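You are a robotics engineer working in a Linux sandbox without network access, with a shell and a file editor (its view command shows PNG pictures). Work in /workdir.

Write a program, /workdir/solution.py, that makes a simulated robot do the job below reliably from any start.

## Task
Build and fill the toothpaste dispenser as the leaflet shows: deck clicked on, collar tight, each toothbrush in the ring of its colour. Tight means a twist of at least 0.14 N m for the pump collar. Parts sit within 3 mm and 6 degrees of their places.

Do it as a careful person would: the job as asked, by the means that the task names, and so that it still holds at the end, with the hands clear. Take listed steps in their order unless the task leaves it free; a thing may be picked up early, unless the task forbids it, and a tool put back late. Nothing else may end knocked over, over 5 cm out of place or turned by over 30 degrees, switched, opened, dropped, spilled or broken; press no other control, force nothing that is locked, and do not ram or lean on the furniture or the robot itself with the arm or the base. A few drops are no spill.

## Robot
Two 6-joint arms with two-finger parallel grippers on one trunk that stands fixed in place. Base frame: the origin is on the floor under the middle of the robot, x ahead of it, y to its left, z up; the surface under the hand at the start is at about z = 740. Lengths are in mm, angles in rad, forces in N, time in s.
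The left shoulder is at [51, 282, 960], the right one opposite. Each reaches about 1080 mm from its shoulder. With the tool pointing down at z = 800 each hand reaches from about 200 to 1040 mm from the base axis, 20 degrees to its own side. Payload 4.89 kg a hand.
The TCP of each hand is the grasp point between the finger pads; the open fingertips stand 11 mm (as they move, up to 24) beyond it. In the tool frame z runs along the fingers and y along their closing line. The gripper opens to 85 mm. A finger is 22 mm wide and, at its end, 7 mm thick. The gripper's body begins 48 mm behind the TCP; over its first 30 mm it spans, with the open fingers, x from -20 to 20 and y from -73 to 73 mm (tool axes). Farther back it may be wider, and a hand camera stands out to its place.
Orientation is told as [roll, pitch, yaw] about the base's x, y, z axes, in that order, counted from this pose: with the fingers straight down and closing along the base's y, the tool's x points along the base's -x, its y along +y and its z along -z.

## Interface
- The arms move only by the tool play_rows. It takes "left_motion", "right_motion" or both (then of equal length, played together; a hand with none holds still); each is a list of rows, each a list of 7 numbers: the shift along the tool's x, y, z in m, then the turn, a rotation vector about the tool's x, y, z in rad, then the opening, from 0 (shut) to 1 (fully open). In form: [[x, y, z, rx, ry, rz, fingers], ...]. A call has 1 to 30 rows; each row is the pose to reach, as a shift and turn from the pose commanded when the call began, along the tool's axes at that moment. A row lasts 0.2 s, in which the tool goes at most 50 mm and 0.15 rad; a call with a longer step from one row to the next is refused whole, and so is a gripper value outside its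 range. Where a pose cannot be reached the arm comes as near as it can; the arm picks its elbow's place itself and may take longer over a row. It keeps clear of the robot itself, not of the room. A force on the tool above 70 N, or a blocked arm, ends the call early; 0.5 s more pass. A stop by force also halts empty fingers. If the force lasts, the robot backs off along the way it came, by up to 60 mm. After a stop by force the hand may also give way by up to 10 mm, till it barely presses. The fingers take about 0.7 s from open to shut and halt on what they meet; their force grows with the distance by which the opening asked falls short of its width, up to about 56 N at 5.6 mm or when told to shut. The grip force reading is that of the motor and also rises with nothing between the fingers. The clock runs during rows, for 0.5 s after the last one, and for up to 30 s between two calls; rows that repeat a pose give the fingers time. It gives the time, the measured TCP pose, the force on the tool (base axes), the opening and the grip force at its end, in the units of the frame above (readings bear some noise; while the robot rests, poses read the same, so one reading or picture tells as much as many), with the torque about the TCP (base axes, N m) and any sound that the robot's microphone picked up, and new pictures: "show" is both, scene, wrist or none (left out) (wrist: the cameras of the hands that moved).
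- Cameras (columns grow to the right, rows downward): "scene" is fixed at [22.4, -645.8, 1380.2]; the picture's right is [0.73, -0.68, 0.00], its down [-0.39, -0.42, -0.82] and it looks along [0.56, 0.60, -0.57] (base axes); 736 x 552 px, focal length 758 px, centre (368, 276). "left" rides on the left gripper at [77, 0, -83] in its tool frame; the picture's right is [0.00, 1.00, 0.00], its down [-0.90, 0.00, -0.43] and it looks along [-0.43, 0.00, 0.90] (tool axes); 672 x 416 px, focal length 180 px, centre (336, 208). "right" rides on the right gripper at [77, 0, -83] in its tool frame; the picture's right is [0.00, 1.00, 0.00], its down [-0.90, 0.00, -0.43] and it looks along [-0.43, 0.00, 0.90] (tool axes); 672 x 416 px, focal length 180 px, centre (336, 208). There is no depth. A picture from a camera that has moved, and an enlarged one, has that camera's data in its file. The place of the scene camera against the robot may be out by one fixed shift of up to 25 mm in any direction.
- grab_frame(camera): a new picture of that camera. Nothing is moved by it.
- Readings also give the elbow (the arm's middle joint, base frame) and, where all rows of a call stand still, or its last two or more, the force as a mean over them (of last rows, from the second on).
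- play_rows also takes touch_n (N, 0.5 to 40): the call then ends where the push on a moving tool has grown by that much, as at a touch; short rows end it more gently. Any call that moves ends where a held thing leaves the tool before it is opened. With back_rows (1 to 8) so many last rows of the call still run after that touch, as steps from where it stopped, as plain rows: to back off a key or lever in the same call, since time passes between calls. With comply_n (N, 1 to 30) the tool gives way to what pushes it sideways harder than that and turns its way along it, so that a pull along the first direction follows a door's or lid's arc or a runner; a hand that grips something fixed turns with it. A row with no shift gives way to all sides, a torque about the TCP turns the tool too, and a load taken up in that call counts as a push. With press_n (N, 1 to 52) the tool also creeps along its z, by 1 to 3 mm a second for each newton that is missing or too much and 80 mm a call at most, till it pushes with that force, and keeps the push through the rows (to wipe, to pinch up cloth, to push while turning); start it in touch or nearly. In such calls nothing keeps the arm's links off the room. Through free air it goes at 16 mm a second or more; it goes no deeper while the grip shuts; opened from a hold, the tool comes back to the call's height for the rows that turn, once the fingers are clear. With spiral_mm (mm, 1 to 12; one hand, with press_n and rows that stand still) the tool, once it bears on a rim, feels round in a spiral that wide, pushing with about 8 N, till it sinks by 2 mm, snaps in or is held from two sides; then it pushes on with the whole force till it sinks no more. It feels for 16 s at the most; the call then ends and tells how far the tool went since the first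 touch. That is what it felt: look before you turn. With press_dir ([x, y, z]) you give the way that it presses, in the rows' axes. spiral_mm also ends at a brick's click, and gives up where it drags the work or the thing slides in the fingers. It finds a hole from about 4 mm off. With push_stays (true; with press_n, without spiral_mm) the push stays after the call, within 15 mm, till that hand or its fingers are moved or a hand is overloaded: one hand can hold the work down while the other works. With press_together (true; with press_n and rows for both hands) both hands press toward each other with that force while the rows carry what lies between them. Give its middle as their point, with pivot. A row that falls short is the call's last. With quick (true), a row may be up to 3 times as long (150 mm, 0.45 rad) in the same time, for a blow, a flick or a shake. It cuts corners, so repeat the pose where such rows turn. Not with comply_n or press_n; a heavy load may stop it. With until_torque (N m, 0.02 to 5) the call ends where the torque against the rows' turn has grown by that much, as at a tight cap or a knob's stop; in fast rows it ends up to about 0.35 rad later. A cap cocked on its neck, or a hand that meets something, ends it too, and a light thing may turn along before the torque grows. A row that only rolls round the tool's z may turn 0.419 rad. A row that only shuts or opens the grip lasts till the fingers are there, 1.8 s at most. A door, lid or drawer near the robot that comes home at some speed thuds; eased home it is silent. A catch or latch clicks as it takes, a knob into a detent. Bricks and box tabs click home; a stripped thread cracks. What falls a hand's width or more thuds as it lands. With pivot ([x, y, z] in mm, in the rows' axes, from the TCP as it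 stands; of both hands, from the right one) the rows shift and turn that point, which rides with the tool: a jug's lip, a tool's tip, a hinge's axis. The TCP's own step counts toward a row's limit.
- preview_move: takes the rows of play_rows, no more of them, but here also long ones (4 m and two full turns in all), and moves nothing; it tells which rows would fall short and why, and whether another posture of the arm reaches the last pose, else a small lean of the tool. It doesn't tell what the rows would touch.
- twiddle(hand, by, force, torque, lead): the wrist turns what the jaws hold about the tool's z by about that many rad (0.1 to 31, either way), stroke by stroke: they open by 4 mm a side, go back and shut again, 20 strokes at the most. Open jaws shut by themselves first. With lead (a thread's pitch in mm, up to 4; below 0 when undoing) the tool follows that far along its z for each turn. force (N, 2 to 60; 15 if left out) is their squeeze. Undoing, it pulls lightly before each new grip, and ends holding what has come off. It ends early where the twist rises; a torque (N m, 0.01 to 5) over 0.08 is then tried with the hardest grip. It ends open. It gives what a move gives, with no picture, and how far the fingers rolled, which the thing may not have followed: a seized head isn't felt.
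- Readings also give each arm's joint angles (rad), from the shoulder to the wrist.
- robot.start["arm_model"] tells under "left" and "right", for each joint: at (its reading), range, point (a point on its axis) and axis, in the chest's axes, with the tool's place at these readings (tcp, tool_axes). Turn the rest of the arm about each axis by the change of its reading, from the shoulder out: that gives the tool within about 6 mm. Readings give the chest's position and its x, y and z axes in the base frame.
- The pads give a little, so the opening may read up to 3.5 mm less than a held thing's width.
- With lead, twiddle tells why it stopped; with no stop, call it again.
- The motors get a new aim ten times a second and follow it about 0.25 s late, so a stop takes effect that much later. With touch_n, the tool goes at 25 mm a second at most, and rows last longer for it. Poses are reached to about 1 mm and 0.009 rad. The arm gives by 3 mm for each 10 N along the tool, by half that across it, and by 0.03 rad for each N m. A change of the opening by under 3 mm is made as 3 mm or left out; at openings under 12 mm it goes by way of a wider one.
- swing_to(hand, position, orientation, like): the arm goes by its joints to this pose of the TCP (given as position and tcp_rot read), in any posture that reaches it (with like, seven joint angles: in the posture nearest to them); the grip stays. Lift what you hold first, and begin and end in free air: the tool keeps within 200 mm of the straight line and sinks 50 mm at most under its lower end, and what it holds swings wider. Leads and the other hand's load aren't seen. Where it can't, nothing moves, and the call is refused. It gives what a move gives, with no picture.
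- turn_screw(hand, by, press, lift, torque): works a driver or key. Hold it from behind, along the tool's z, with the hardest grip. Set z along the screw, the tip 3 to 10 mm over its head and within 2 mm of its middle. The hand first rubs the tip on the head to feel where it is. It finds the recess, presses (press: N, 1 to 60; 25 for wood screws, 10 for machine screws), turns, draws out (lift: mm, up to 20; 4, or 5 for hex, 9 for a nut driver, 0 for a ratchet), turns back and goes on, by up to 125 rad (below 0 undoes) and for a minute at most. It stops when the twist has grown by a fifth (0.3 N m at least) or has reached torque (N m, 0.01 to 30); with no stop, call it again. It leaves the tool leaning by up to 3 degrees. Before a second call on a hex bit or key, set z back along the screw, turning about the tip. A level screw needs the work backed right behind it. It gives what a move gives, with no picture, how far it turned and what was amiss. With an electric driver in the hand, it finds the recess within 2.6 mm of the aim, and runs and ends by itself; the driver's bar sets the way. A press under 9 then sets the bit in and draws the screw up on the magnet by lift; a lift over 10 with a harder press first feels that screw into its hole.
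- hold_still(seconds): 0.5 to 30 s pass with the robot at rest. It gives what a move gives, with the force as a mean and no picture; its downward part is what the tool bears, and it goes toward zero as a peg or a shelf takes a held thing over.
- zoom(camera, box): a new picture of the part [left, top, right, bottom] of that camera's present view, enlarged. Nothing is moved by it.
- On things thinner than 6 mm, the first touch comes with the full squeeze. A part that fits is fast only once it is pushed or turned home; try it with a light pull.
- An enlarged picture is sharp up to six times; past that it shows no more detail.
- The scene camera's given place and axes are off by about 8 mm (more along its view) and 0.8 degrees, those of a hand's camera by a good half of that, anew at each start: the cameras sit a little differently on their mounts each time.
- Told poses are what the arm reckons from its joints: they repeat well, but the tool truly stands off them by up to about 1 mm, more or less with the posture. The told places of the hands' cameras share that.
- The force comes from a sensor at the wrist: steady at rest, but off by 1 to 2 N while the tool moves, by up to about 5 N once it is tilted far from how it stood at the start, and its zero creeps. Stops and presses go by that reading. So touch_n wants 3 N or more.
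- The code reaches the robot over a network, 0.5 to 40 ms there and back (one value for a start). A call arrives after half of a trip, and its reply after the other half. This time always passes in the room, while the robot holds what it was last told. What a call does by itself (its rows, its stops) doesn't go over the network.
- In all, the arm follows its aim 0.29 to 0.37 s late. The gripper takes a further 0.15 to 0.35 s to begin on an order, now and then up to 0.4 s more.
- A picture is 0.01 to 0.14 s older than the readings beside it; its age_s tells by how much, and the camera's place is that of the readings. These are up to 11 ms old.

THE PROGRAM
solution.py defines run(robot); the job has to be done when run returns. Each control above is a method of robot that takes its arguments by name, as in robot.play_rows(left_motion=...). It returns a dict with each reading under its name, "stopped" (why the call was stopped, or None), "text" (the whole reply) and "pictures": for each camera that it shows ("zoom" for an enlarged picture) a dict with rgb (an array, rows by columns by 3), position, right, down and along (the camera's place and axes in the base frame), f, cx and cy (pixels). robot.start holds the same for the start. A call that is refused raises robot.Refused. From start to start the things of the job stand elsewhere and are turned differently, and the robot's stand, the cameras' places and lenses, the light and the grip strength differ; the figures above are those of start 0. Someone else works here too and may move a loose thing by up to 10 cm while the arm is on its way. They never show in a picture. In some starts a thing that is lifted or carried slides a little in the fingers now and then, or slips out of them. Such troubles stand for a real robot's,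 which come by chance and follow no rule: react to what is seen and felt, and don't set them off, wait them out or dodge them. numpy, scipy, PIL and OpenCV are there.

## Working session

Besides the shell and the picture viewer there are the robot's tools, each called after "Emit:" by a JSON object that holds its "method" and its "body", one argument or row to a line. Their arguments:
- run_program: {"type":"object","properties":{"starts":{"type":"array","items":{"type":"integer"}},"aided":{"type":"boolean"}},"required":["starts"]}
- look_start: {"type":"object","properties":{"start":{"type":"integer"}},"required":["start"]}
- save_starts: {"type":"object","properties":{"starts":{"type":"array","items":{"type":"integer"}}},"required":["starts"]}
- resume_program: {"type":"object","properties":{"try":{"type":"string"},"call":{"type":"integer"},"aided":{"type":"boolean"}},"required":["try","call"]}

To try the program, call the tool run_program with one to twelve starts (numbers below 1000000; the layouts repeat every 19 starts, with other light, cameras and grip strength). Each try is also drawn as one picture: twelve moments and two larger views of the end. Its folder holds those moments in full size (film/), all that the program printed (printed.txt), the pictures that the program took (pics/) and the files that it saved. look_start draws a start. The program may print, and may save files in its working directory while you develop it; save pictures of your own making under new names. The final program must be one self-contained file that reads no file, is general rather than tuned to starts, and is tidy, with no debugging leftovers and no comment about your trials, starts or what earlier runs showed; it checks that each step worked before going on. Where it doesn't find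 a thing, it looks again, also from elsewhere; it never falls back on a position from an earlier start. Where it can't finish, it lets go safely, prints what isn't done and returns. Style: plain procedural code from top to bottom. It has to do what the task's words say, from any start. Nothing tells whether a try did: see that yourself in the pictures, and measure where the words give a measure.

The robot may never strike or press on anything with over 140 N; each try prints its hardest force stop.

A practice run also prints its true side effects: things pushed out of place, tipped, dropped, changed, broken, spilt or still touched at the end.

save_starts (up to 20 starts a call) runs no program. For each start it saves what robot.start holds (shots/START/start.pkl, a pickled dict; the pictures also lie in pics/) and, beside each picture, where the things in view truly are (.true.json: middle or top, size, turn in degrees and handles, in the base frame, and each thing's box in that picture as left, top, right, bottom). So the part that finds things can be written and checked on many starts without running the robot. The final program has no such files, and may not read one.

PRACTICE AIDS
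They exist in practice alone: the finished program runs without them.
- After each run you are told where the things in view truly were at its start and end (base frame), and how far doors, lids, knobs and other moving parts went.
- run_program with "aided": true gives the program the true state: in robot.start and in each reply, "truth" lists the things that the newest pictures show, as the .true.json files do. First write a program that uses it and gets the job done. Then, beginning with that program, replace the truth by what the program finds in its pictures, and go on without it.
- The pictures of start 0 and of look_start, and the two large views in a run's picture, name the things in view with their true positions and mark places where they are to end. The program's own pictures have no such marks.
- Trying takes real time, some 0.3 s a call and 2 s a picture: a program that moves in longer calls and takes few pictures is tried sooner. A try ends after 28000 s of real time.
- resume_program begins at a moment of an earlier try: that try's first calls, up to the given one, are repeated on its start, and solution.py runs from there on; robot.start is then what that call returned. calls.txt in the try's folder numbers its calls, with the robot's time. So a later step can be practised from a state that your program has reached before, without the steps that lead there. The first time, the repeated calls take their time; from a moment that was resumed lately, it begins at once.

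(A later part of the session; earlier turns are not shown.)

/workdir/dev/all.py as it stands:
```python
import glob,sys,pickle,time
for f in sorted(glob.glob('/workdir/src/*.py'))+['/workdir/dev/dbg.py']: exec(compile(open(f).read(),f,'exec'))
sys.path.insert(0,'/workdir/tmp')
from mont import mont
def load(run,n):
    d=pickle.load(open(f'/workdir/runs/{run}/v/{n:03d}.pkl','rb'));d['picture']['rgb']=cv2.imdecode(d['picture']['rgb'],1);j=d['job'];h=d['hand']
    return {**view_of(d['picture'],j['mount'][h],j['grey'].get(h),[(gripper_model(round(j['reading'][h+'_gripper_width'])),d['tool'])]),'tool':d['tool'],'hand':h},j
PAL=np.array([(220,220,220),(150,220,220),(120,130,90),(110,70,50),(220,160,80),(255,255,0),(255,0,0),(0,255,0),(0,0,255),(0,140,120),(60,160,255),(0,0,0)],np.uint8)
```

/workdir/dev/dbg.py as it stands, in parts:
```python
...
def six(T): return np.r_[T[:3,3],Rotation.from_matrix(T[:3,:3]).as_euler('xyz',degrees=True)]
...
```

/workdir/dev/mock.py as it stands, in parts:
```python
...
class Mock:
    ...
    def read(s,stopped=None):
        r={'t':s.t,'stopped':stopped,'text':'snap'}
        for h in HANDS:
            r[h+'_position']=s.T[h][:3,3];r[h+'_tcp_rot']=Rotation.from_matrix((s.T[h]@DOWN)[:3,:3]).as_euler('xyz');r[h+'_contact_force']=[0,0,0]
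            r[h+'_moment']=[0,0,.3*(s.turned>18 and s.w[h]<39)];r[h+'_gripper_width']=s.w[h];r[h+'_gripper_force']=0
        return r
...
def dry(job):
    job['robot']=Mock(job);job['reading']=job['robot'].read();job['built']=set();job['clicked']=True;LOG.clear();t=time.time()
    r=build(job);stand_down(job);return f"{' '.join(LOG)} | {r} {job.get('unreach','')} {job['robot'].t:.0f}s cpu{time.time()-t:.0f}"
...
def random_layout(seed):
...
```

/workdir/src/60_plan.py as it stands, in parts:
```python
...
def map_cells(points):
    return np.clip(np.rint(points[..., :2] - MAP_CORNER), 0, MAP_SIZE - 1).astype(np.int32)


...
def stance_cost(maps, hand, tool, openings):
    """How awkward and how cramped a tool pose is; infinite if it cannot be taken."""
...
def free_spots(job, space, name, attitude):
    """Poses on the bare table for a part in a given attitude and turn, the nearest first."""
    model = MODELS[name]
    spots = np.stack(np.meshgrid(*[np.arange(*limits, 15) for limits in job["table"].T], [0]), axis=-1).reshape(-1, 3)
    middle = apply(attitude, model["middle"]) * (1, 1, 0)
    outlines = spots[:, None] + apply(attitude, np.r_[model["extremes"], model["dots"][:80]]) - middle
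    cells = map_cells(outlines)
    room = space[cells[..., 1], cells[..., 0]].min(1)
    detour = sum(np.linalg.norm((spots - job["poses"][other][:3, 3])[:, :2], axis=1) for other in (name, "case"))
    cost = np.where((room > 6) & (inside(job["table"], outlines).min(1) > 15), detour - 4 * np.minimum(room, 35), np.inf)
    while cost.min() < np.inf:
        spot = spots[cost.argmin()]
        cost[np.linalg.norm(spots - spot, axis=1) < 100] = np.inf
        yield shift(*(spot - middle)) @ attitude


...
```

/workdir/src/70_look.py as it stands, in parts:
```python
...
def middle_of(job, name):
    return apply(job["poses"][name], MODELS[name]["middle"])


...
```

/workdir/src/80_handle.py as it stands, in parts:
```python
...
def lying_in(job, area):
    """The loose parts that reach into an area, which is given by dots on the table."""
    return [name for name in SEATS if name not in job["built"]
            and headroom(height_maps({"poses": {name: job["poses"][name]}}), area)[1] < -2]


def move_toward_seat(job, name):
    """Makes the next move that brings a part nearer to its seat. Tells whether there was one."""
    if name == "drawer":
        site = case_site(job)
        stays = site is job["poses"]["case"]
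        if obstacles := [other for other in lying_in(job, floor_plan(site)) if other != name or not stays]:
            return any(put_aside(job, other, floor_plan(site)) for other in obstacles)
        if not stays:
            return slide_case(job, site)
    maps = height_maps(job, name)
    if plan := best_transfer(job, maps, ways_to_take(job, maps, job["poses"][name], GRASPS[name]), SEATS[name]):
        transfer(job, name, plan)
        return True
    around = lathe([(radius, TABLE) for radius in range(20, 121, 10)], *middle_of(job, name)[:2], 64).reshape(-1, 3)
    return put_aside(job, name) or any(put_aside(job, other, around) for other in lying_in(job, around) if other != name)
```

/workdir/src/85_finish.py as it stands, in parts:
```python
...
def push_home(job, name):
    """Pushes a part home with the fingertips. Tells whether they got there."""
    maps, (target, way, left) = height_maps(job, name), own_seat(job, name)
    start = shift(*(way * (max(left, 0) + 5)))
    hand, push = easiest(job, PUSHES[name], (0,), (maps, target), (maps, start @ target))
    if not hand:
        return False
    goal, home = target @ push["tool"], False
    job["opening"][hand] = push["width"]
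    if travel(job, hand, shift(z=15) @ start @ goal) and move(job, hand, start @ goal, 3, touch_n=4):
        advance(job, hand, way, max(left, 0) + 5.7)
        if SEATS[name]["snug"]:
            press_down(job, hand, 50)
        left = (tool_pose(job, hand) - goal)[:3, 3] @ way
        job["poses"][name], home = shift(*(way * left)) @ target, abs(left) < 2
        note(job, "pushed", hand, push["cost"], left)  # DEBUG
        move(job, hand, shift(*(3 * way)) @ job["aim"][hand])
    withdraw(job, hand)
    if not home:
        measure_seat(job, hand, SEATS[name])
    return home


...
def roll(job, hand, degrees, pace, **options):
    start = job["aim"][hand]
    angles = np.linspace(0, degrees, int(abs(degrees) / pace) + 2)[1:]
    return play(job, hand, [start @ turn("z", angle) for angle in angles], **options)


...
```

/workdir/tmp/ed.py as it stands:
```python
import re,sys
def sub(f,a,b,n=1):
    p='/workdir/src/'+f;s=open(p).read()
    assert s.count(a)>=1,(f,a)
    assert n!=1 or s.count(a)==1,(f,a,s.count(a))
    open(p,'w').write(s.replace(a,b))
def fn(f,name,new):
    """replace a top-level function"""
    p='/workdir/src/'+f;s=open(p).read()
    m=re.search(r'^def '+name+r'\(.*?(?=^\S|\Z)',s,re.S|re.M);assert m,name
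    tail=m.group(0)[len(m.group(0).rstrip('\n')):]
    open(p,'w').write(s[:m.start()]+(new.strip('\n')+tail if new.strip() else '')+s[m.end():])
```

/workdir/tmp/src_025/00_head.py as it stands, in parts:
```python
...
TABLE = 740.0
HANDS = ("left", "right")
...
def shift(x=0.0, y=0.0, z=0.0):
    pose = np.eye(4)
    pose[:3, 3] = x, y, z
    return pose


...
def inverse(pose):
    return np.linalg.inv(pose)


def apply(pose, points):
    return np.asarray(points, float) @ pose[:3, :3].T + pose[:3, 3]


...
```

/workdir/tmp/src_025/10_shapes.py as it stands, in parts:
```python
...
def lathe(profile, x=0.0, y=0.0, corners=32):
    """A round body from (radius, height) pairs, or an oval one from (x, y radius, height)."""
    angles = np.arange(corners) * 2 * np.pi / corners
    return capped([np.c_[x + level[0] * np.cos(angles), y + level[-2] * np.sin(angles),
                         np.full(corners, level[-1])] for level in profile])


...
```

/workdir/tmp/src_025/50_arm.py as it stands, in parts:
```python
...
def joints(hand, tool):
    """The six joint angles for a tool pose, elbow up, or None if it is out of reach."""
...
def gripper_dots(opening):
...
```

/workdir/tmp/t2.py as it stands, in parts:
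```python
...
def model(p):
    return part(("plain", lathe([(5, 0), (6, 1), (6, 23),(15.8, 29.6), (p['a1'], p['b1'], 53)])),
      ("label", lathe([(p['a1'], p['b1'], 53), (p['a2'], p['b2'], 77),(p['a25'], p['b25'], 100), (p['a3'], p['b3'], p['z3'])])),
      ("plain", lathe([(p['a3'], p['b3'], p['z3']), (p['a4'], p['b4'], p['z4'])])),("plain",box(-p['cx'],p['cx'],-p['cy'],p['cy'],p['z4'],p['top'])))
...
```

```bash
cd /workdir && export OMP_NUM_THREADS=1 && cat > tmp/q.py <<'E'
import sys
sys.argv=['x']
exec(open('/workdir/dev/mock.py').read())
j=random_layout(102)
_pa=put_aside
def put_aside(job,name,*c):
    a=job['poses'][name].copy();r=_pa(job,name,*c);print('aside',name,six(a),six(job['poses'][name]),[lying_in(job,x) for x in c],flush=True);return r
_bs=best_stopover
def best_stopover(job,name,*c):
    p=_bs(job,name,*c);print('  plan',p and (six(p['target']),p['cost'],p['hand']));return p
print(dry(j))
E
timeout 500 python3 tmp/q.py 2>&1 | head -20
```

```text
  plan (array([ 493.6 , -181.95,  740.  ,    0.  ,    0.  ,    0.  ]), np.float64(0.4230055865824679), 'right')
aside deck [424.36 -87.2  740.     0.     0.   -92.47] [ 493.6  -181.95  738.5     0.      0.      0.  ] [['deck']]
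  plan (array([ 493.6 , -181.95,  740.  ,    0.  ,    0.  ,    0.  ]), np.float64(0.2414223766657832), 'right')
aside deck [ 493.6  -181.95  738.5     0.      0.      0.  ] [ 493.6  -181.95  738.5     0.      0.      0.  ] [['deck']]
  plan (array([ 493.6 , -181.95,  740.  ,    0.  ,    0.  ,    0.  ]), np.float64(0.2414223766657832), 'right')
aside deck [ 493.6  -181.95  738.5     0.      0.      0.  ] [ 493.6  -181.95  738.5     0.      0.      0.  ] [['deck']]
  plan (array([ 493.6 , -181.95,  740.  ,    0.  ,    0.  ,    0.  ]), np.float64(0.2414223766657832), 'right')
aside deck [ 493.6  -181.95  738.5     0.      0.      0.  ] [ 493.6  -181.95  738.5     0.      0.      0.  ] [['deck']]
  plan (array([ 493.6 , -181.95,  740.  ,    0.  ,    0.  ,    0.  ]), np.float64(0.2414223766657832), 'right')
aside deck [ 493.6  -181.95  738.5     0.      0.      0.  ] [ 493.6  -181.95  738.5     0.      0.      0.  ] [['deck']]
  plan (array([ 493.6 , -181.95,  740.  ,    0.  ,    0.  ,    0.  ]), np.float64(0.2414223766657832), 'right')
aside deck [ 493.6  -181.95  738.5     0.      0.      0.  ] [ 493.6  -181.95  738.5     0.      0.      0.  ] [['deck']]
  plan (array([ 493.6 , -181.95,  740.  ,    0.  ,    0.  ,    0.  ]), np.float64(0.2414223766657832), 'right')
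aside deck [ 493.6  -181.95  738.5     0.      0.      0.  ] [ 493.6  -181.95  738.5     0.      0.      0.  ] [['deck']]
  plan (array([ 493.6 , -181.95,  740.  ,    0.  ,    0.  ,    0.  ]), np.float64(0.2414223766657832), 'right')
aside deck [ 493.6  -181.95  738.5     0.      0.      0.  ] [ 493.6  -181.95  738.5     0.      0.      0.  ] [['deck']]
  plan (array([ 493.6 , -181.95,  740.  ,    0.  ,    0.  ,    0.  ]), np.float64(0.2414223766657832), 'right')
aside deck [ 493.6  -181.95  738.5     0.      0.      0.  ] [ 493.6  -181.95  738.5     0.      0.      0.  ] [['deck']]
  plan (array([ 493.6 , -181.95,  740.  ,    0.  ,    0.  ,    0.  ]), np.float64(0.2414223766657832), 'right')
aside deck [ 493.6  -181.95  738.5     0.      0.      0.  ] [ 493.6  -181.95  738.5     0.      0.      0.  ] [['deck']]
```

```bash
cd /workdir/tmp && export OMP_NUM_THREADS=1 && cat > e.py <<'E'
from ed import *
sub('60_plan.py','''    outlines = spots[:, None] + apply(attitude, np.r_[model["extremes"], model["dots"][:80]]) - middle
''','''    corners = apply(attitude, model["extremes"]) - middle
    hull = corners[cv2.convexHull(corners[:, :2].astype(np.float32), returnPoints=False)[:, 0]]
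    outlines = spots[:, None] + np.concatenate([*np.linspace(hull, np.roll(hull, 1, axis=0), 25), *np.linspace(0, hull, 8)])
''')
E
python3 e.py; cd ..; cat > tmp/q.py <<'E'
import sys
sys.argv=['x']
exec(open('/workdir/dev/mock.py').read())
print(dry(random_layout(102)))
j=random_layout(101)
print(six(j['poses']['case']))
_e=easiest
def easiest(job,o,op,*st):
    r=_e(job,o,op,*st)
    if r[0] is None:
        for h in HANDS:
            for g in o:
                print(h,six(g['tool']),[(stance_cost(m,h,p@g['tool'],np.add(g['width'],op)),joints(h,p@g['tool']),joints(h,shift(z=35)@p@g['tool']) is not None) for m,p in st])
        raise SystemExit
    return r
print(dry(j))
E
timeout 500 python3 tmp/q.py 2>&1 | head -20
```

```text
dec*:r0 tub:l5 | None  727s cpu14
[801.96 -19.78 740.     0.     0.   -66.34]
left [  -0.    -61.     36.38 -180.      0.    -90.  ] [(np.float64(0.39196132363578345), array([-0.51,  1.12,  0.77,  1.57,  1.57,  0.92]), True), (np.float64(inf), array([-0.55,  1.05,  0.91,  1.57,  1.57,  0.97]), True)]
left [ -0.   -61.    36.38 180.     0.    90.  ] [(np.float64(0.5221979417231959), array([-0.51,  1.12,  0.77,  1.57,  1.57, -2.22]), True), (np.float64(inf), array([-0.55,  1.05,  0.91,  1.57,  1.57, -2.17]), True)]
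left [ -0.   -57.    43.38 180.     0.   180.  ] [(np.float64(inf), array([-0.5 ,  1.12,  0.76,  1.57,  1.57, -0.65]), True), (np.float64(0.060807318886497354), array([-0.55,  1.05,  0.9 ,  1.57,  1.57, -0.61]), True)]
left [ -0.   -57.    43.38 180.     0.     0.  ] [(np.float64(inf), array([-0.5 ,  1.12,  0.76,  1.57,  1.57,  2.49]), True), (np.float64(0.253351946472482), array([-0.55,  1.05,  0.9 ,  1.57,  1.57,  2.53]), True)]
right [  -0.    -61.     36.38 -180.      0.    -90.  ] [(np.float64(0.31682325111510806), array([ 0.24,  0.83,  1.35,  1.57,  1.57, -0.17]), True), (np.float64(inf), array([ 0.23,  0.74,  1.53,  1.57,  1.57, -0.18]), True)]
right [ -0.   -61.    36.38 180.     0.    90.  ] [(inf, array([0.24, 0.83, 1.35, 1.57, 1.57, 2.97]), True), (inf, array([0.23, 0.74, 1.53, 1.57, 1.57, 2.96]), True)]
right [ -0.   -57.    43.38 180.     0.   180.  ] [(np.float64(inf), array([0.25, 0.83, 1.33, 1.57, 1.57, 1.4 ]), True), (np.float64(0.13916610859624307), array([0.23, 0.74, 1.51, 1.57, 1.57, 1.39]), True)]
right [ -0.   -57.    43.38 180.     0.     0.  ] [(np.float64(inf), array([ 0.25,  0.83,  1.33,  1.57,  1.57, -1.74]), True), (np.float64(0.1749931567627363), array([ 0.23,  0.74,  1.51,  1.57,  1.57, -1.75]), True)]
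```

```bash
cd /workdir && export OMP_NUM_THREADS=1 && cat > tmp/q.py <<'E'
import sys
sys.argv=['x']
exec(open('/workdir/dev/mock.py').read())
j=random_layout(101)
_e=easiest
def easiest(job,o,op,*st):
    r=_e(job,o,op,*st)
    if r[0] is None:
        C=inverse(job['poses']['case'])
        for n,p in job['poses'].items(): print(n,six(C@p).round())
        for g in o[:2]:
            m,p=st[1];d=apply(p@g['tool'],gripper_dots(0));c=map_cells(d);bad=d[:,2]-m[c[:,1],c[:,0],0]<1
            print(apply(C,d[bad]).min(0),apply(C,d[bad]).max(0))
        raise SystemExit
    return r
print(dry(j))
E
timeout 500 python3 tmp/q.py 2>&1 | head -30
```

```text
leaflet [167. 204.   0.   0.   0. -29.]
case [0. 0. 0. 0. 0. 0.]
deck [ -67. -205.    0.    0.    0.  -21.]
brush block [291. -77.   0.   0.   0. -32.]
paddle block [-321.   69.    0.    0.    0.  -23.]
tube [ -84.   95.   23.   97.    0. -124.]
brush rest [-45.  40.   4.   0.   0. 180.]
drawer [ 60. -75.   4.  -0.   0.   0.]
pump [-76. -22.   4.   0.   0. 180.]
collar [-222.    1.    0.    0.    0.   98.]
first beaker [ 140. -155.    0.    0.    0.   31.]
second beaker [ 376. -278.    0.    0.    0.  -82.]
soap holder [ 248. -194.    0.    0.    0.   78.]
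soap [ 345.  -10.    0.    0.    0. -163.]
paddle [-76. -56.   4.   0.   0.   0.]
yellow brush [234. -41.   4.   0.   0. -32.]
blue brush [272. -65.   4.   0.   0. -32.]
red brush [310. -89.   4.   0.   0. -32.]
green brush [ 348. -113.    4.    0.    0.  -32.]
[ 115. -161.   76.] [ 115. -145.   76.]
[ 115. -161.   76.] [ 115. -145.   76.]
```

```bash
cd /workdir/tmp && export OMP_NUM_THREADS=1 && cat > e.py <<'E'
from ed import *
sub('80_handle.py','''    around = lathe([(radius, TABLE) for radius in range(20, 121, 10)], *middle_of(job, name)[:2], 64).reshape(-1, 3)
    return put_aside(job, name) or any(put_aside(job, other, around) for other in lying_in(job, around) if other != name)
''','''    return put_aside(job, name) or make_room(job, name)
''')
sub('80_handle.py','''def move_toward_seat(job, name):''','''def make_room(job, name):
    """Puts the highest of the loose parts around a part aside. Tells whether there was one."""
    around = lathe([(radius, TABLE) for radius in range(20, 121, 10)], *middle_of(job, name)[:2], 64).reshape(-1, 3)
    neighbours = sorted(lying_in(job, around), key=lambda other: -middle_of(job, other)[2])
    return any(put_aside(job, other, around) for other in neighbours if other != name)


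def move_toward_seat(job, name):''')
sub('85_finish.py','''    if not hand:
        return False
    goal, home''','''    if not hand:
        make_room(job, name)
        return False
    goal, home''')
E
python3 e.py; cd ..; python3 dev/mock.py 101 117; dev/build.sh dev/m.py
```

```text
101 [802. -20. -66.] dra:l4 fir*:r0 tub:l6 | None  722s cpu21
117 [ 690. -112.   74.] SLIDEr[ 0. 18.  4.] NOROUTE NOROUTE dra:l5 tub:l5 | None  808s cpu15
1991 solution.py
```

Emit:
{"method": "run_program", "body": {
  "starts": [10,11,12,15,13,14,17,18],
  "aided": true
}}

```text
start 10: the program ran to its end; ended at 1547 s after 537 calls; force stops 0; side effects: none; picture: runs/026_start10/film.png
truly, at the start (base frame, mm): dispenser case middle [653.0, -93.0, 771.0], turned -97.0 degrees; brush rest middle [634.0, 125.0, 767.0], turned 121.0 degrees; paste pump middle [476.0, 244.0, 781.0], turned -44.0 degrees; push paddle middle [542.0, 269.0, 772.0], turned -87.0 degrees; floss drawer middle [501.0, 125.0, 755.0], turned -149.0 degrees; mint toothpaste middle [538.0, 383.0, 753.0], turned 105.0 degrees; red toothbrush middle [649.0, -353.0, 837.0], turned -86.0 degrees; yellow toothbrush middle [643.0, -263.0, 837.0], turned -86.0 degrees; green toothbrush middle [651.0, -397.0, 837.0], turned -86.0 degrees; blue toothbrush middle [646.0, -308.0, 837.0], turned -86.0 degrees; small beaker middle [502.0, -293.0, 779.0], turned -27.0 degrees; small beaker middle [470.0, -471.0, 779.0], turned -149.0 degrees; soap holder middle [408.0, -309.0, 748.0], turned -123.0 degrees; amber soap middle [785.0, -432.0, 752.0], turned -55.0 degrees; top deck middle [458.0, -81.0, 756.0], turned -77.0 degrees; pump collar middle [415.0, 166.0, 748.0], turned 107.0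 degrees
truly, at the end (base frame, mm): dispenser case middle [653.0, -93.0, 771.0], turned -97.0 degrees; brush rest middle [689.0, -23.0, 806.0], turned 98.0 degrees; paste pump middle [640.0, -15.0, 785.0], turned -7.0 degrees; push paddle middle [606.0, -11.0, 772.0], turned -97.0 degrees; floss drawer middle [479.0, 142.0, 755.0], turned -142.0 degrees; mint toothpaste middle [453.0, 75.0, 753.0], turned 88.0 degrees; red toothbrush middle [649.0, -353.0, 837.0], turned -86.0 degrees; yellow toothbrush middle [643.0, -263.0, 837.0], turned -86.0 degrees; green toothbrush middle [651.0, -397.0, 837.0], turned -86.0 degrees; blue toothbrush middle [646.0, -308.0, 837.0], turned -86.0 degrees; small beaker middle [502.0, -293.0, 779.0], turned -27.0 degrees; small beaker middle [470.0, -471.0, 779.0], turned -149.0 degrees; soap holder middle [408.0, -309.0, 748.0], turned -123.0 degrees; amber soap middle [785.0, -432.0, 752.0], turned -55.0 degrees; top deck middle [531.0, -83.0, 785.0], turned -90.0 degrees; pump collar middle [640.0, -15.0, 824.0], turned -85.0 degrees
gave up brush rest
gave up drawer
gave up deck
The deck is pressed fully down, but no click was heard.
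gave up collar
gave up soap holder
gave up soap
gave up first beaker
gave up second beaker
gave up tube
gave up red brush
gave up yellow brush
gave up green brush
gave up blue brush
Stopped: the blue brush could not be put in. Not done: brush rest, drawer, deck, collar, soap holder, soap, first beaker, second beaker, tube, red brush, yellow brush, green brush, blue brush.

start 11: the program ran to its end; ended at 1526 s after 450 calls; force stops 0; side effects: none; picture: runs/026_start11/film.png
truly, at the start (base frame, mm): dispenser case middle [757.0, 0.0, 771.0], turned -93.0 degrees; brush rest middle [881.0, 212.0, 767.0], turned -72.0 degrees; paste pump middle [876.0, -4.0, 781.0], turned -172.0 degrees; push paddle middle [691.0, 439.0, 772.0], turned -104.0 degrees; floss drawer middle [580.0, 456.0, 755.0], turned -156.0 degrees; mint toothpaste middle [735.0, 253.0, 753.0], turned -19.0 degrees; red toothbrush middle [879.0, -356.0, 837.0], turned -81.0 degrees; yellow toothbrush middle [865.0, -267.0, 837.0], turned -81.0 degrees; green toothbrush middle [887.0, -400.0, 837.0], turned -81.0 degrees; blue toothbrush middle [872.0, -311.0, 837.0], turned -81.0 degrees; small beaker middle [703.0, -397.0, 779.0], turned 25.0 degrees; small beaker middle [552.0, -183.0, 779.0], turned 10.0 degrees; soap holder middle [585.0, -327.0, 748.0], turned -81.0 degrees; amber soap middle [712.0, -268.0, 752.0], turned -123.0 degrees; top deck middle [604.0, 2.0, 756.0], turned -89.0 degrees; pump collar middle [621.0, 243.0, 748.0], turned 148.0 degrees
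truly, at the end (base frame, mm): dispenser case middle [757.0, 0.0, 771.0], turned -93.0 degrees; brush rest middle [802.0, 48.0, 784.0], turned -90.0 degrees; paste pump middle [773.0, -28.0, 767.0], turned 22.0 degrees; push paddle middle [742.0, 40.0, 759.0], turned -133.0 degrees; floss drawer middle [580.0, 456.0, 755.0], turned -156.0 degrees; mint toothpaste middle [735.0, 253.0, 753.0], turned -19.0 degrees; red toothbrush middle [879.0, -356.0, 837.0], turned -81.0 degrees; yellow toothbrush middle [865.0, -267.0, 837.0], turned -81.0 degrees; green toothbrush middle [887.0, -400.0, 837.0], turned -81.0 degrees; blue toothbrush middle [872.0, -311.0, 837.0], turned -81.0 degrees; small beaker middle [703.0, -397.0, 779.0], turned 25.0 degrees; small beaker middle [552.0, -183.0, 779.0], turned 10.0 degrees; soap holder middle [585.0, -327.0, 748.0], turned -81.0 degrees; amber soap middle [712.0, -268.0, 752.0], turned -123.0 degrees; top deck middle [979.0, 420.0, 756.0], turned 45.0 degrees; pump collar middle [621.0, 243.0, 748.0], turned 148.0 degrees
gave up pump
gave up brush rest
gave up paddle
gave up drawer
gave up deck
The deck is pressed fully down, but no click was heard.
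gave up collar
gave up soap holder
gave up soap
gave up first beaker
gave up second beaker
gave up tube
gave up red brush
gave up yellow brush
gave up green brush
gave up blue brush
Stopped: the blue brush could not be put in. Not done: pump, brush rest, paddle, drawer, deck, collar, soap holder, soap, first beaker, second beaker, tube, red brush, yellow brush, green brush, blue brush.

start 12: the program ran to its end; ended at 1806 s after 649 calls; force stops 0; side effects: none; picture: runs/026_start12/film.png
truly, at the start (base frame, mm): dispenser case middle [750.0, -81.0, 771.0], turned -93.0 degrees; brush rest middle [768.0, 235.0, 767.0], turned -161.0 degrees; paste pump middle [741.0, 329.0, 781.0], turned -139.0 degrees; push paddle middle [559.0, 298.0, 772.0], turned -92.0 degrees; floss drawer middle [543.0, 104.0, 755.0], turned -180.0 degrees; mint toothpaste middle [607.0, 425.0, 753.0], turned 111.0 degrees; red toothbrush middle [770.0, -353.0, 837.0], turned -100.0 degrees; yellow toothbrush middle [786.0, -265.0, 837.0], turned -100.0 degrees; green toothbrush middle [763.0, -398.0, 837.0], turned -100.0 degrees; blue toothbrush middle [778.0, -309.0, 837.0], turned -100.0 degrees; small beaker middle [963.0, -350.0, 779.0], turned -27.0 degrees; small beaker middle [856.0, -515.0, 779.0], turned -50.0 degrees; soap holder middle [629.0, -464.0, 748.0], turned 174.0 degrees; amber soap middle [653.0, -324.0, 752.0], turned -106.0 degrees; top deck middle [562.0, -118.0, 756.0], turned -90.0 degrees; pump collar middle [802.0, 114.0, 748.0], turned 72.0 degrees
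truly, at the end (base frame, mm): dispenser case middle [750.0, -81.0, 771.0], turned -93.0 degrees; brush rest middle [792.0, -38.0, 771.0], turned -93.0 degrees; paste pump middle [732.0, -4.0, 785.0], turned 87.0 degrees; push paddle middle [655.0, 84.0, 742.0], turned -92.0 degrees; floss drawer middle [707.0, -138.0, 759.0], turned 87.0 degrees; mint toothpaste middle [607.0, 425.0, 753.0], turned 111.0 degrees; red toothbrush middle [770.0, -353.0, 837.0], turned -100.0 degrees; yellow toothbrush middle [786.0, -265.0, 837.0], turned -100.0 degrees; green toothbrush middle [763.0, -398.0, 837.0], turned -100.0 degrees; blue toothbrush middle [778.0, -309.0, 837.0], turned -100.0 degrees; small beaker middle [963.0, -350.0, 779.0], turned -27.0 degrees; small beaker middle [856.0, -515.0, 779.0], turned -50.0 degrees; soap holder middle [629.0, -464.0, 748.0], turned 174.0 degrees; amber soap middle [653.0, -324.0, 752.0], turned -106.0 degrees; top deck middle [637.0, -33.0, 785.0], turned -89.0 degrees; pump collar middle [802.0, 114.0, 748.0], turned 72.0 degrees
gave up paddle
gave up deck
The deck is pressed fully down, but no click was heard.
gave up collar
gave up soap holder
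gave up soap
gave up first beaker
gave up second beaker
gave up tube
gave up red brush
gave up yellow brush
gave up green brush
gave up blue brush
Stopped: the blue brush could not be put in. Not done: paddle, deck, collar, soap holder, soap, first beaker, second beaker, tube, red brush, yellow brush, green brush, blue brush.

start 15: the program ran to its end; ended at 1673 s after 736 calls; force stops 0; side effects: none; picture: runs/026_start15/film.png
truly, at the start (base frame, mm): dispenser case middle [746.0, -51.0, 771.0], turned -99.0 degrees; brush rest middle [890.0, 259.0, 767.0], turned 112.0 degrees; paste pump middle [527.0, 210.0, 781.0], turned 150.0 degrees; push paddle middle [588.0, 336.0, 772.0], turned -100.0 degrees; floss drawer middle [658.0, 138.0, 755.0], turned -98.0 degrees; mint toothpaste middle [761.0, 254.0, 753.0], turned 140.0 degrees; red toothbrush middle [712.0, -330.0, 837.0], turned -115.0 degrees; yellow toothbrush middle [751.0, -249.0, 837.0], turned -115.0 degrees; green toothbrush middle [693.0, -371.0, 837.0], turned -115.0 degrees; blue toothbrush middle [732.0, -290.0, 837.0], turned -115.0 degrees; small beaker middle [874.0, -392.0, 779.0], turned 75.0 degrees; small beaker middle [602.0, -475.0, 779.0], turned 100.0 degrees; soap holder middle [601.0, -330.0, 748.0], turned -39.0 degrees; amber soap middle [783.0, -459.0, 752.0], turned 171.0 degrees; top deck middle [565.0, -66.0, 756.0], turned -98.0 degrees; pump collar middle [757.0, 362.0, 748.0], turned 177.0 degrees
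truly, at the end (base frame, mm): dispenser case middle [745.0, -54.0, 771.0], turned -99.0 degrees; brush rest middle [791.0, -15.0, 771.0], turned 81.0 degrees; paste pump middle [760.0, -111.0, 766.0], turned 9.0 degrees; push paddle middle [535.0, -155.0, 742.0], turned 135.0 degrees; floss drawer middle [536.0, -245.0, 755.0], turned 91.0 degrees; mint toothpaste middle [640.0, 445.0, 753.0], turned 89.0 degrees; red toothbrush middle [797.0, 36.0, 840.0], turned -99.0 degrees; yellow toothbrush middle [812.0, 250.0, 746.0], turned -129.0 degrees; green toothbrush middle [786.0, -32.0, 840.0], turned -100.0 degrees; blue toothbrush middle [780.0, -65.0, 840.0], turned -100.0 degrees; small beaker middle [761.0, -141.0, 847.0], turned 92.0 degrees; small beaker middle [701.0, -132.0, 847.0], turned 113.0 degrees; soap holder middle [717.0, -51.0, 816.0], turned -99.0 degrees; amber soap middle [834.0, -123.0, 752.0], turned -56.0 degrees; top deck middle [745.0, -54.0, 812.0], turned -99.0 degrees; pump collar middle [639.0, 130.0, 748.0], turned 108.0 degrees
gave up pump
gave up paddle
gave up drawer
gave up collar
gave up soap
gave up tube
gave up yellow brush
Stopped: the blue brush could not be put in. Not done: pump, paddle, drawer, collar, soap, tube, yellow brush.

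start 13: the program ran to its end; ended at 2122 s after 828 calls; force stops 0; side effects: none; picture: runs/026_start13/film.png
truly, at the start (base frame, mm): dispenser case middle [762.0, -46.0, 771.0], turned 87.0 degrees; brush rest middle [564.0, 145.0, 767.0], turned 13.0 degrees; paste pump middle [787.0, 300.0, 781.0], turned 38.0 degrees; push paddle middle [597.0, 407.0, 772.0], turned -101.0 degrees; floss drawer middle [729.0, 209.0, 755.0], turned -73.0 degrees; mint toothpaste middle [574.0, 223.0, 753.0], turned -157.0 degrees; red toothbrush middle [806.0, -321.0, 837.0], turned -91.0 degrees; yellow toothbrush middle [809.0, -231.0, 837.0], turned -92.0 degrees; green toothbrush middle [805.0, -366.0, 837.0], turned -92.0 degrees; blue toothbrush middle [807.0, -276.0, 837.0], turned -91.0 degrees; small beaker middle [616.0, -225.0, 779.0], turned -74.0 degrees; small beaker middle [733.0, -315.0, 779.0], turned -75.0 degrees; soap holder middle [897.0, -365.0, 748.0], turned -117.0 degrees; amber soap middle [840.0, -476.0, 752.0], turned 97.0 degrees; top deck middle [591.0, -30.0, 756.0], turned -96.0 degrees; pump collar middle [802.0, 130.0, 748.0], turned -91.0 degrees
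truly, at the end (base frame, mm): dispenser case middle [726.0, -37.0, 771.0], turned 92.0 degrees; brush rest middle [688.0, -84.0, 771.0], turned 93.0 degrees; paste pump middle [751.0, -113.0, 785.0], turned -87.0 degrees; push paddle middle [785.0, -111.0, 772.0], turned 92.0 degrees; floss drawer middle [763.0, 24.0, 759.0], turned 92.0 degrees; mint toothpaste middle [574.0, 232.0, 753.0], turned -149.0 degrees; red toothbrush middle [655.0, -296.0, 746.0], turned 7.0 degrees; yellow toothbrush middle [809.0, -231.0, 837.0], turned -92.0 degrees; green toothbrush middle [805.0, -366.0, 837.0], turned -92.0 degrees; blue toothbrush middle [807.0, -276.0, 837.0], turned -91.0 degrees; small beaker middle [559.0, -214.0, 24.0], turned -94.0 degrees; small beaker middle [753.0, 47.0, 847.0], turned 70.0 degrees; soap holder middle [754.0, -35.0, 816.0], turned -88.0 degrees; amber soap middle [760.0, -50.0, 836.0], turned 92.0 degrees; top deck middle [726.0, -37.0, 812.0], turned 92.0 degrees; pump collar middle [807.0, -22.0, 759.0], turned -119.0 degrees
gave up collar
gave up soap
gave up first beaker
gave up tube
gave up red brush
gave up yellow brush
gave up green brush
gave up blue brush
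Stopped: the blue brush could not be put in. Not done: collar, soap, first beaker, tube, red brush, yellow brush, green brush, blue brush.

start 14: the program ran to its end; ended at 2541 s after 1066 calls; force stops 0; side effects: td cup1 on the floor; picture: runs/026_start14/film.png
truly, at the start (base frame, mm): dispenser case middle [665.0, -69.0, 771.0], turned 93.0 degrees; brush rest middle [712.0, 227.0, 767.0], turned -95.0 degrees; paste pump middle [805.0, 117.0, 781.0], turned 36.0 degrees; push paddle middle [528.0, 203.0, 772.0], turned -87.0 degrees; floss drawer middle [496.0, 41.0, 755.0], turned -6.0 degrees; mint toothpaste middle [648.0, 132.0, 753.0], turned -65.0 degrees; red toothbrush middle [749.0, -334.0, 837.0], turned -71.0 degrees; yellow toothbrush middle [719.0, -249.0, 837.0], turned -71.0 degrees; green toothbrush middle [764.0, -377.0, 837.0], turned -71.0 degrees; blue toothbrush middle [734.0, -292.0, 837.0], turned -71.0 degrees; small beaker middle [528.0, -325.0, 779.0], turned -73.0 degrees; small beaker middle [492.0, -495.0, 779.0], turned -81.0 degrees; soap holder middle [605.0, -427.0, 748.0], turned -140.0 degrees; amber soap middle [645.0, -577.0, 752.0], turned 132.0 degrees; top deck middle [503.0, -144.0, 756.0], turned -94.0 degrees; pump collar middle [455.0, 195.0, 748.0], turned 117.0 degrees
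truly, at the end (base frame, mm): dispenser case middle [652.0, -71.0, 771.0], turned 93.0 degrees; brush rest middle [615.0, -118.0, 771.0], turned -86.0 degrees; paste pump middle [679.0, -146.0, 785.0], turned 2.0 degrees; push paddle middle [713.0, -143.0, 772.0], turned 93.0 degrees; floss drawer middle [688.0, -9.0, 759.0], turned 94.0 degrees; mint toothpaste middle [648.0, 131.0, 753.0], turned -71.0 degrees; red toothbrush middle [621.0, -168.0, 840.0], turned 84.0 degrees; yellow toothbrush middle [619.0, -135.0, 840.0], turned 92.0 degrees; green toothbrush middle [432.0, -205.0, 744.0], turned -104.0 degrees; blue toothbrush middle [737.0, -294.0, 837.0], turned -68.0 degrees; small beaker middle [678.0, 15.0, 847.0], turned -133.0 degrees; small beaker middle [470.0, -53.0, 39.0], turned 23.0 degrees; soap holder middle [680.0, -68.0, 816.0], turned -86.0 degrees; amber soap middle [680.0, -68.0, 824.0], turned 96.0 degrees; top deck middle [652.0, -71.0, 812.0], turned 93.0 degrees; pump collar middle [679.0, -146.0, 817.0], turned 100.0 degrees
gave up first beaker
gave up tube
gave up green brush
gave up blue brush
Stopped: the blue brush could not be put in. Not done: first beaker, tube, green brush, blue brush.

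start 17: the program crashed; ended at 1700 s after 672 calls; force stops 0; side effects: none; picture: runs/026_start17/film.png
truly, at the start (base frame, mm): dispenser case middle [667.0, 64.0, 771.0], turned -87.0 degrees; brush rest middle [744.0, 317.0, 767.0], turned 97.0 degrees; paste pump middle [623.0, 355.0, 781.0], turned 109.0 degrees; push paddle middle [569.0, 472.0, 772.0], turned -90.0 degrees; floss drawer middle [627.0, 269.0, 755.0], turned -36.0 degrees; mint toothpaste middle [499.0, 216.0, 753.0], turned 62.0 degrees; red toothbrush middle [743.0, -265.0, 837.0], turned -90.0 degrees; yellow toothbrush middle [743.0, -175.0, 837.0], turned -90.0 degrees; green toothbrush middle [743.0, -310.0, 837.0], turned -90.0 degrees; blue toothbrush middle [743.0, -220.0, 837.0], turned -90.0 degrees; small beaker middle [814.0, 63.0, 779.0], turned -149.0 degrees; small beaker middle [639.0, -290.0, 779.0], turned 72.0 degrees; soap holder middle [489.0, -181.0, 748.0], turned 161.0 degrees; amber soap middle [845.0, -212.0, 752.0], turned -20.0 degrees; top deck middle [510.0, 40.0, 756.0], turned -90.0 degrees; pump collar middle [499.0, 432.0, 748.0], turned -81.0 degrees
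truly, at the end (base frame, mm): dispenser case middle [665.0, 64.0, 771.0], turned -87.0 degrees; brush rest middle [702.0, 112.0, 771.0], turned 93.0 degrees; paste pump middle [638.0, 139.0, 785.0], turned 3.0 degrees; push paddle middle [605.0, 137.0, 772.0], turned -87.0 degrees; floss drawer middle [629.0, 3.0, 759.0], turned -87.0 degrees; mint toothpaste middle [498.0, 214.0, 753.0], turned 64.0 degrees; red toothbrush middle [530.0, 102.0, 746.0], turned -42.0 degrees; yellow toothbrush middle [743.0, -175.0, 837.0], turned -90.0 degrees; green toothbrush middle [853.0, 138.0, 746.0], turned -175.0 degrees; blue toothbrush middle [743.0, -220.0, 837.0], turned -90.0 degrees; small beaker middle [701.0, -18.0, 847.0], turned -160.0 degrees; small beaker middle [639.0, -23.0, 847.0], turned 173.0 degrees; soap holder middle [524.0, -6.0, 748.0], turned 75.0 degrees; amber soap middle [876.0, -306.0, 752.0], turned -90.0 degrees; top deck middle [665.0, 64.0, 812.0], turned -86.0 degrees; pump collar middle [635.0, 171.0, 817.0], turned -108.0 degrees
gave up collar
gave up soap holder
gave up soap
gave up tube
gave up red brush
gave up yellow brush
Traceback (most recent call last):
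  File "solution.py", line 1897, in run
    trouble = get_ready(job) or build(job)
                                ~~~~~^^^^^
  File "solution.py", line 1872, in build
    if not install(job, name):
           ~~~~~~~^^^^^^^^^^^
  File "solution.py", line 1983, in install
    if SEATS[name]['parent'] in job.setdefault('skipped',set()) or not _install(job,name):
                                                                       ~~~~~~~~^^^^^^^^^^
  File "solution.py", line 1849, in install
    if any(job["held"].values()) or not find_lost(job):
                                        ~~~~~~~~~^^^^^
  File "solution.py", line 1406, in find_lost
    return all(find_again(job, name) for name in sorted(job["lost"]))
  File "solution.py", line 1406, in <genexpr>
    return all(find_again(job, name) for name in sorted(job["lost"]))
               ~~~~~~~~~~^^^^^^^^^^^
  File "solution.py", line 1393, in find_again
    pose, support = best_match(job, name, survey(job, spots), ATTITUDES[name] + FALLEN[name])
                    ~~~~~~~~~~^^^^^^^^^^^^^^^^^^^^^^^^^^^^^^^^^^^^^^^^^^^^^^^^^^^^^^^^^^^^^^^
  File "solution.py", line 1329, in best_match
    pose, support = detect(MODELS[name], home_poses(job, name), attitudes, views, others(job, *moving), job["table"])
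                    ~~~~~~^^^^^^^^^^^^^^^^^^^^^^^^^^^^^^^^^^^^^^^^^^^^^^^^^^^^^^^^^^^^^^^^^^^^^^^^^^^^^^^^^^^^^^^^^^^
  File "solution.py", line 649, in detect
    return best_of([best_of(guesses, 2)[0]], 6) if guesses else (None, 0.0)
                    ~~~~~~~^^^^^^^^^^^^
  File "solution.py", line 641, in best_of
    fits = [fit(model, pose, views, known, STANDING, tries=tries) for pose in poses]
            ~~~^^^^^^^^^^^^^^^^^^^^^^^^^^^^^^^^^^^^^^^^^^^^^^^^^^
  File "solution.py", line 398, in fit
    best = refine(model, pose, views, bodies, slack, frame, np.zeros(6), spreads[-3:])
  File "solution.py", line 379, in refine
    points, ways, gaps, weights = map(np.concatenate, zip(*matches))
    ^^^^^^^^^^^^^^^^^^^^^^^^^^^
ValueError: not enough values to unpack (expected 4, got 0)

start 18: the program ran to its end; ended at 6891 s after 5131 calls; force stops 0; side effects: none; picture: runs/026_start18/film.png
truly, at the start (base frame, mm): dispenser case middle [613.0, 36.0, 771.0], turned -91.0 degrees; brush rest middle [737.0, 179.0, 767.0], turned 88.0 degrees; paste pump middle [484.0, 284.0, 781.0], turned -130.0 degrees; push paddle middle [510.0, 425.0, 772.0], turned -90.0 degrees; floss drawer middle [724.0, 412.0, 755.0], turned 165.0 degrees; mint toothpaste middle [427.0, 472.0, 753.0], turned -37.0 degrees; red toothbrush middle [709.0, -212.0, 837.0], turned -91.0 degrees; yellow toothbrush middle [711.0, -122.0, 837.0], turned -91.0 degrees; green toothbrush middle [708.0, -257.0, 837.0], turned -91.0 degrees; blue toothbrush middle [710.0, -167.0, 837.0], turned -91.0 degrees; small beaker middle [597.0, -399.0, 779.0], turned 73.0 degrees; small beaker middle [557.0, -289.0, 779.0], turned -166.0 degrees; soap holder middle [569.0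, -170.0, 748.0], turned -87.0 degrees; amber soap middle [734.0, -379.0, 752.0], turned 149.0 degrees; top deck middle [454.0, -9.0, 756.0], turned -90.0 degrees; pump collar middle [731.0, 23.0, 748.0], turned 30.0 degrees
truly, at the end (base frame, mm): dispenser case middle [610.0, -29.0, 771.0], turned -90.0 degrees; brush rest middle [650.0, 16.0, 771.0], turned 90.0 degrees; paste pump middle [588.0, 48.0, 785.0], turned 179.0 degrees; push paddle middle [554.0, 47.0, 772.0], turned -90.0 degrees; floss drawer middle [570.0, -89.0, 759.0], turned -90.0 degrees; mint toothpaste middle [589.0, 47.0, 881.0], turned 88.0 degrees; red toothbrush middle [712.0, -58.0, 786.0], turned -84.0 degrees; yellow toothbrush middle [711.0, -122.0, 837.0], turned -91.0 degrees; green toothbrush middle [486.0, -63.0, 747.0], turned 145.0 degrees; blue toothbrush middle [710.0, -167.0, 837.0], turned -91.0 degrees; small beaker middle [641.0, -112.0, 847.0], turned -154.0 degrees; small beaker middle [580.0, -113.0, 847.0], turned -63.0 degrees; soap holder middle [583.0, -30.0, 816.0], turned -90.0 degrees; amber soap middle [480.0, -293.0, 752.0], turned -179.0 degrees; top deck middle [610.0, -29.0, 812.0], turned -90.0 degrees; pump collar middle [588.0, 48.0, 817.0], turned 40.0 degrees
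gave up soap
gave up red brush
gave up yellow brush
gave up green brush
gave up blue brush
Stopped: the blue brush could not be put in. Not done: soap, red brush, yellow brush, green brush, blue brush.
```

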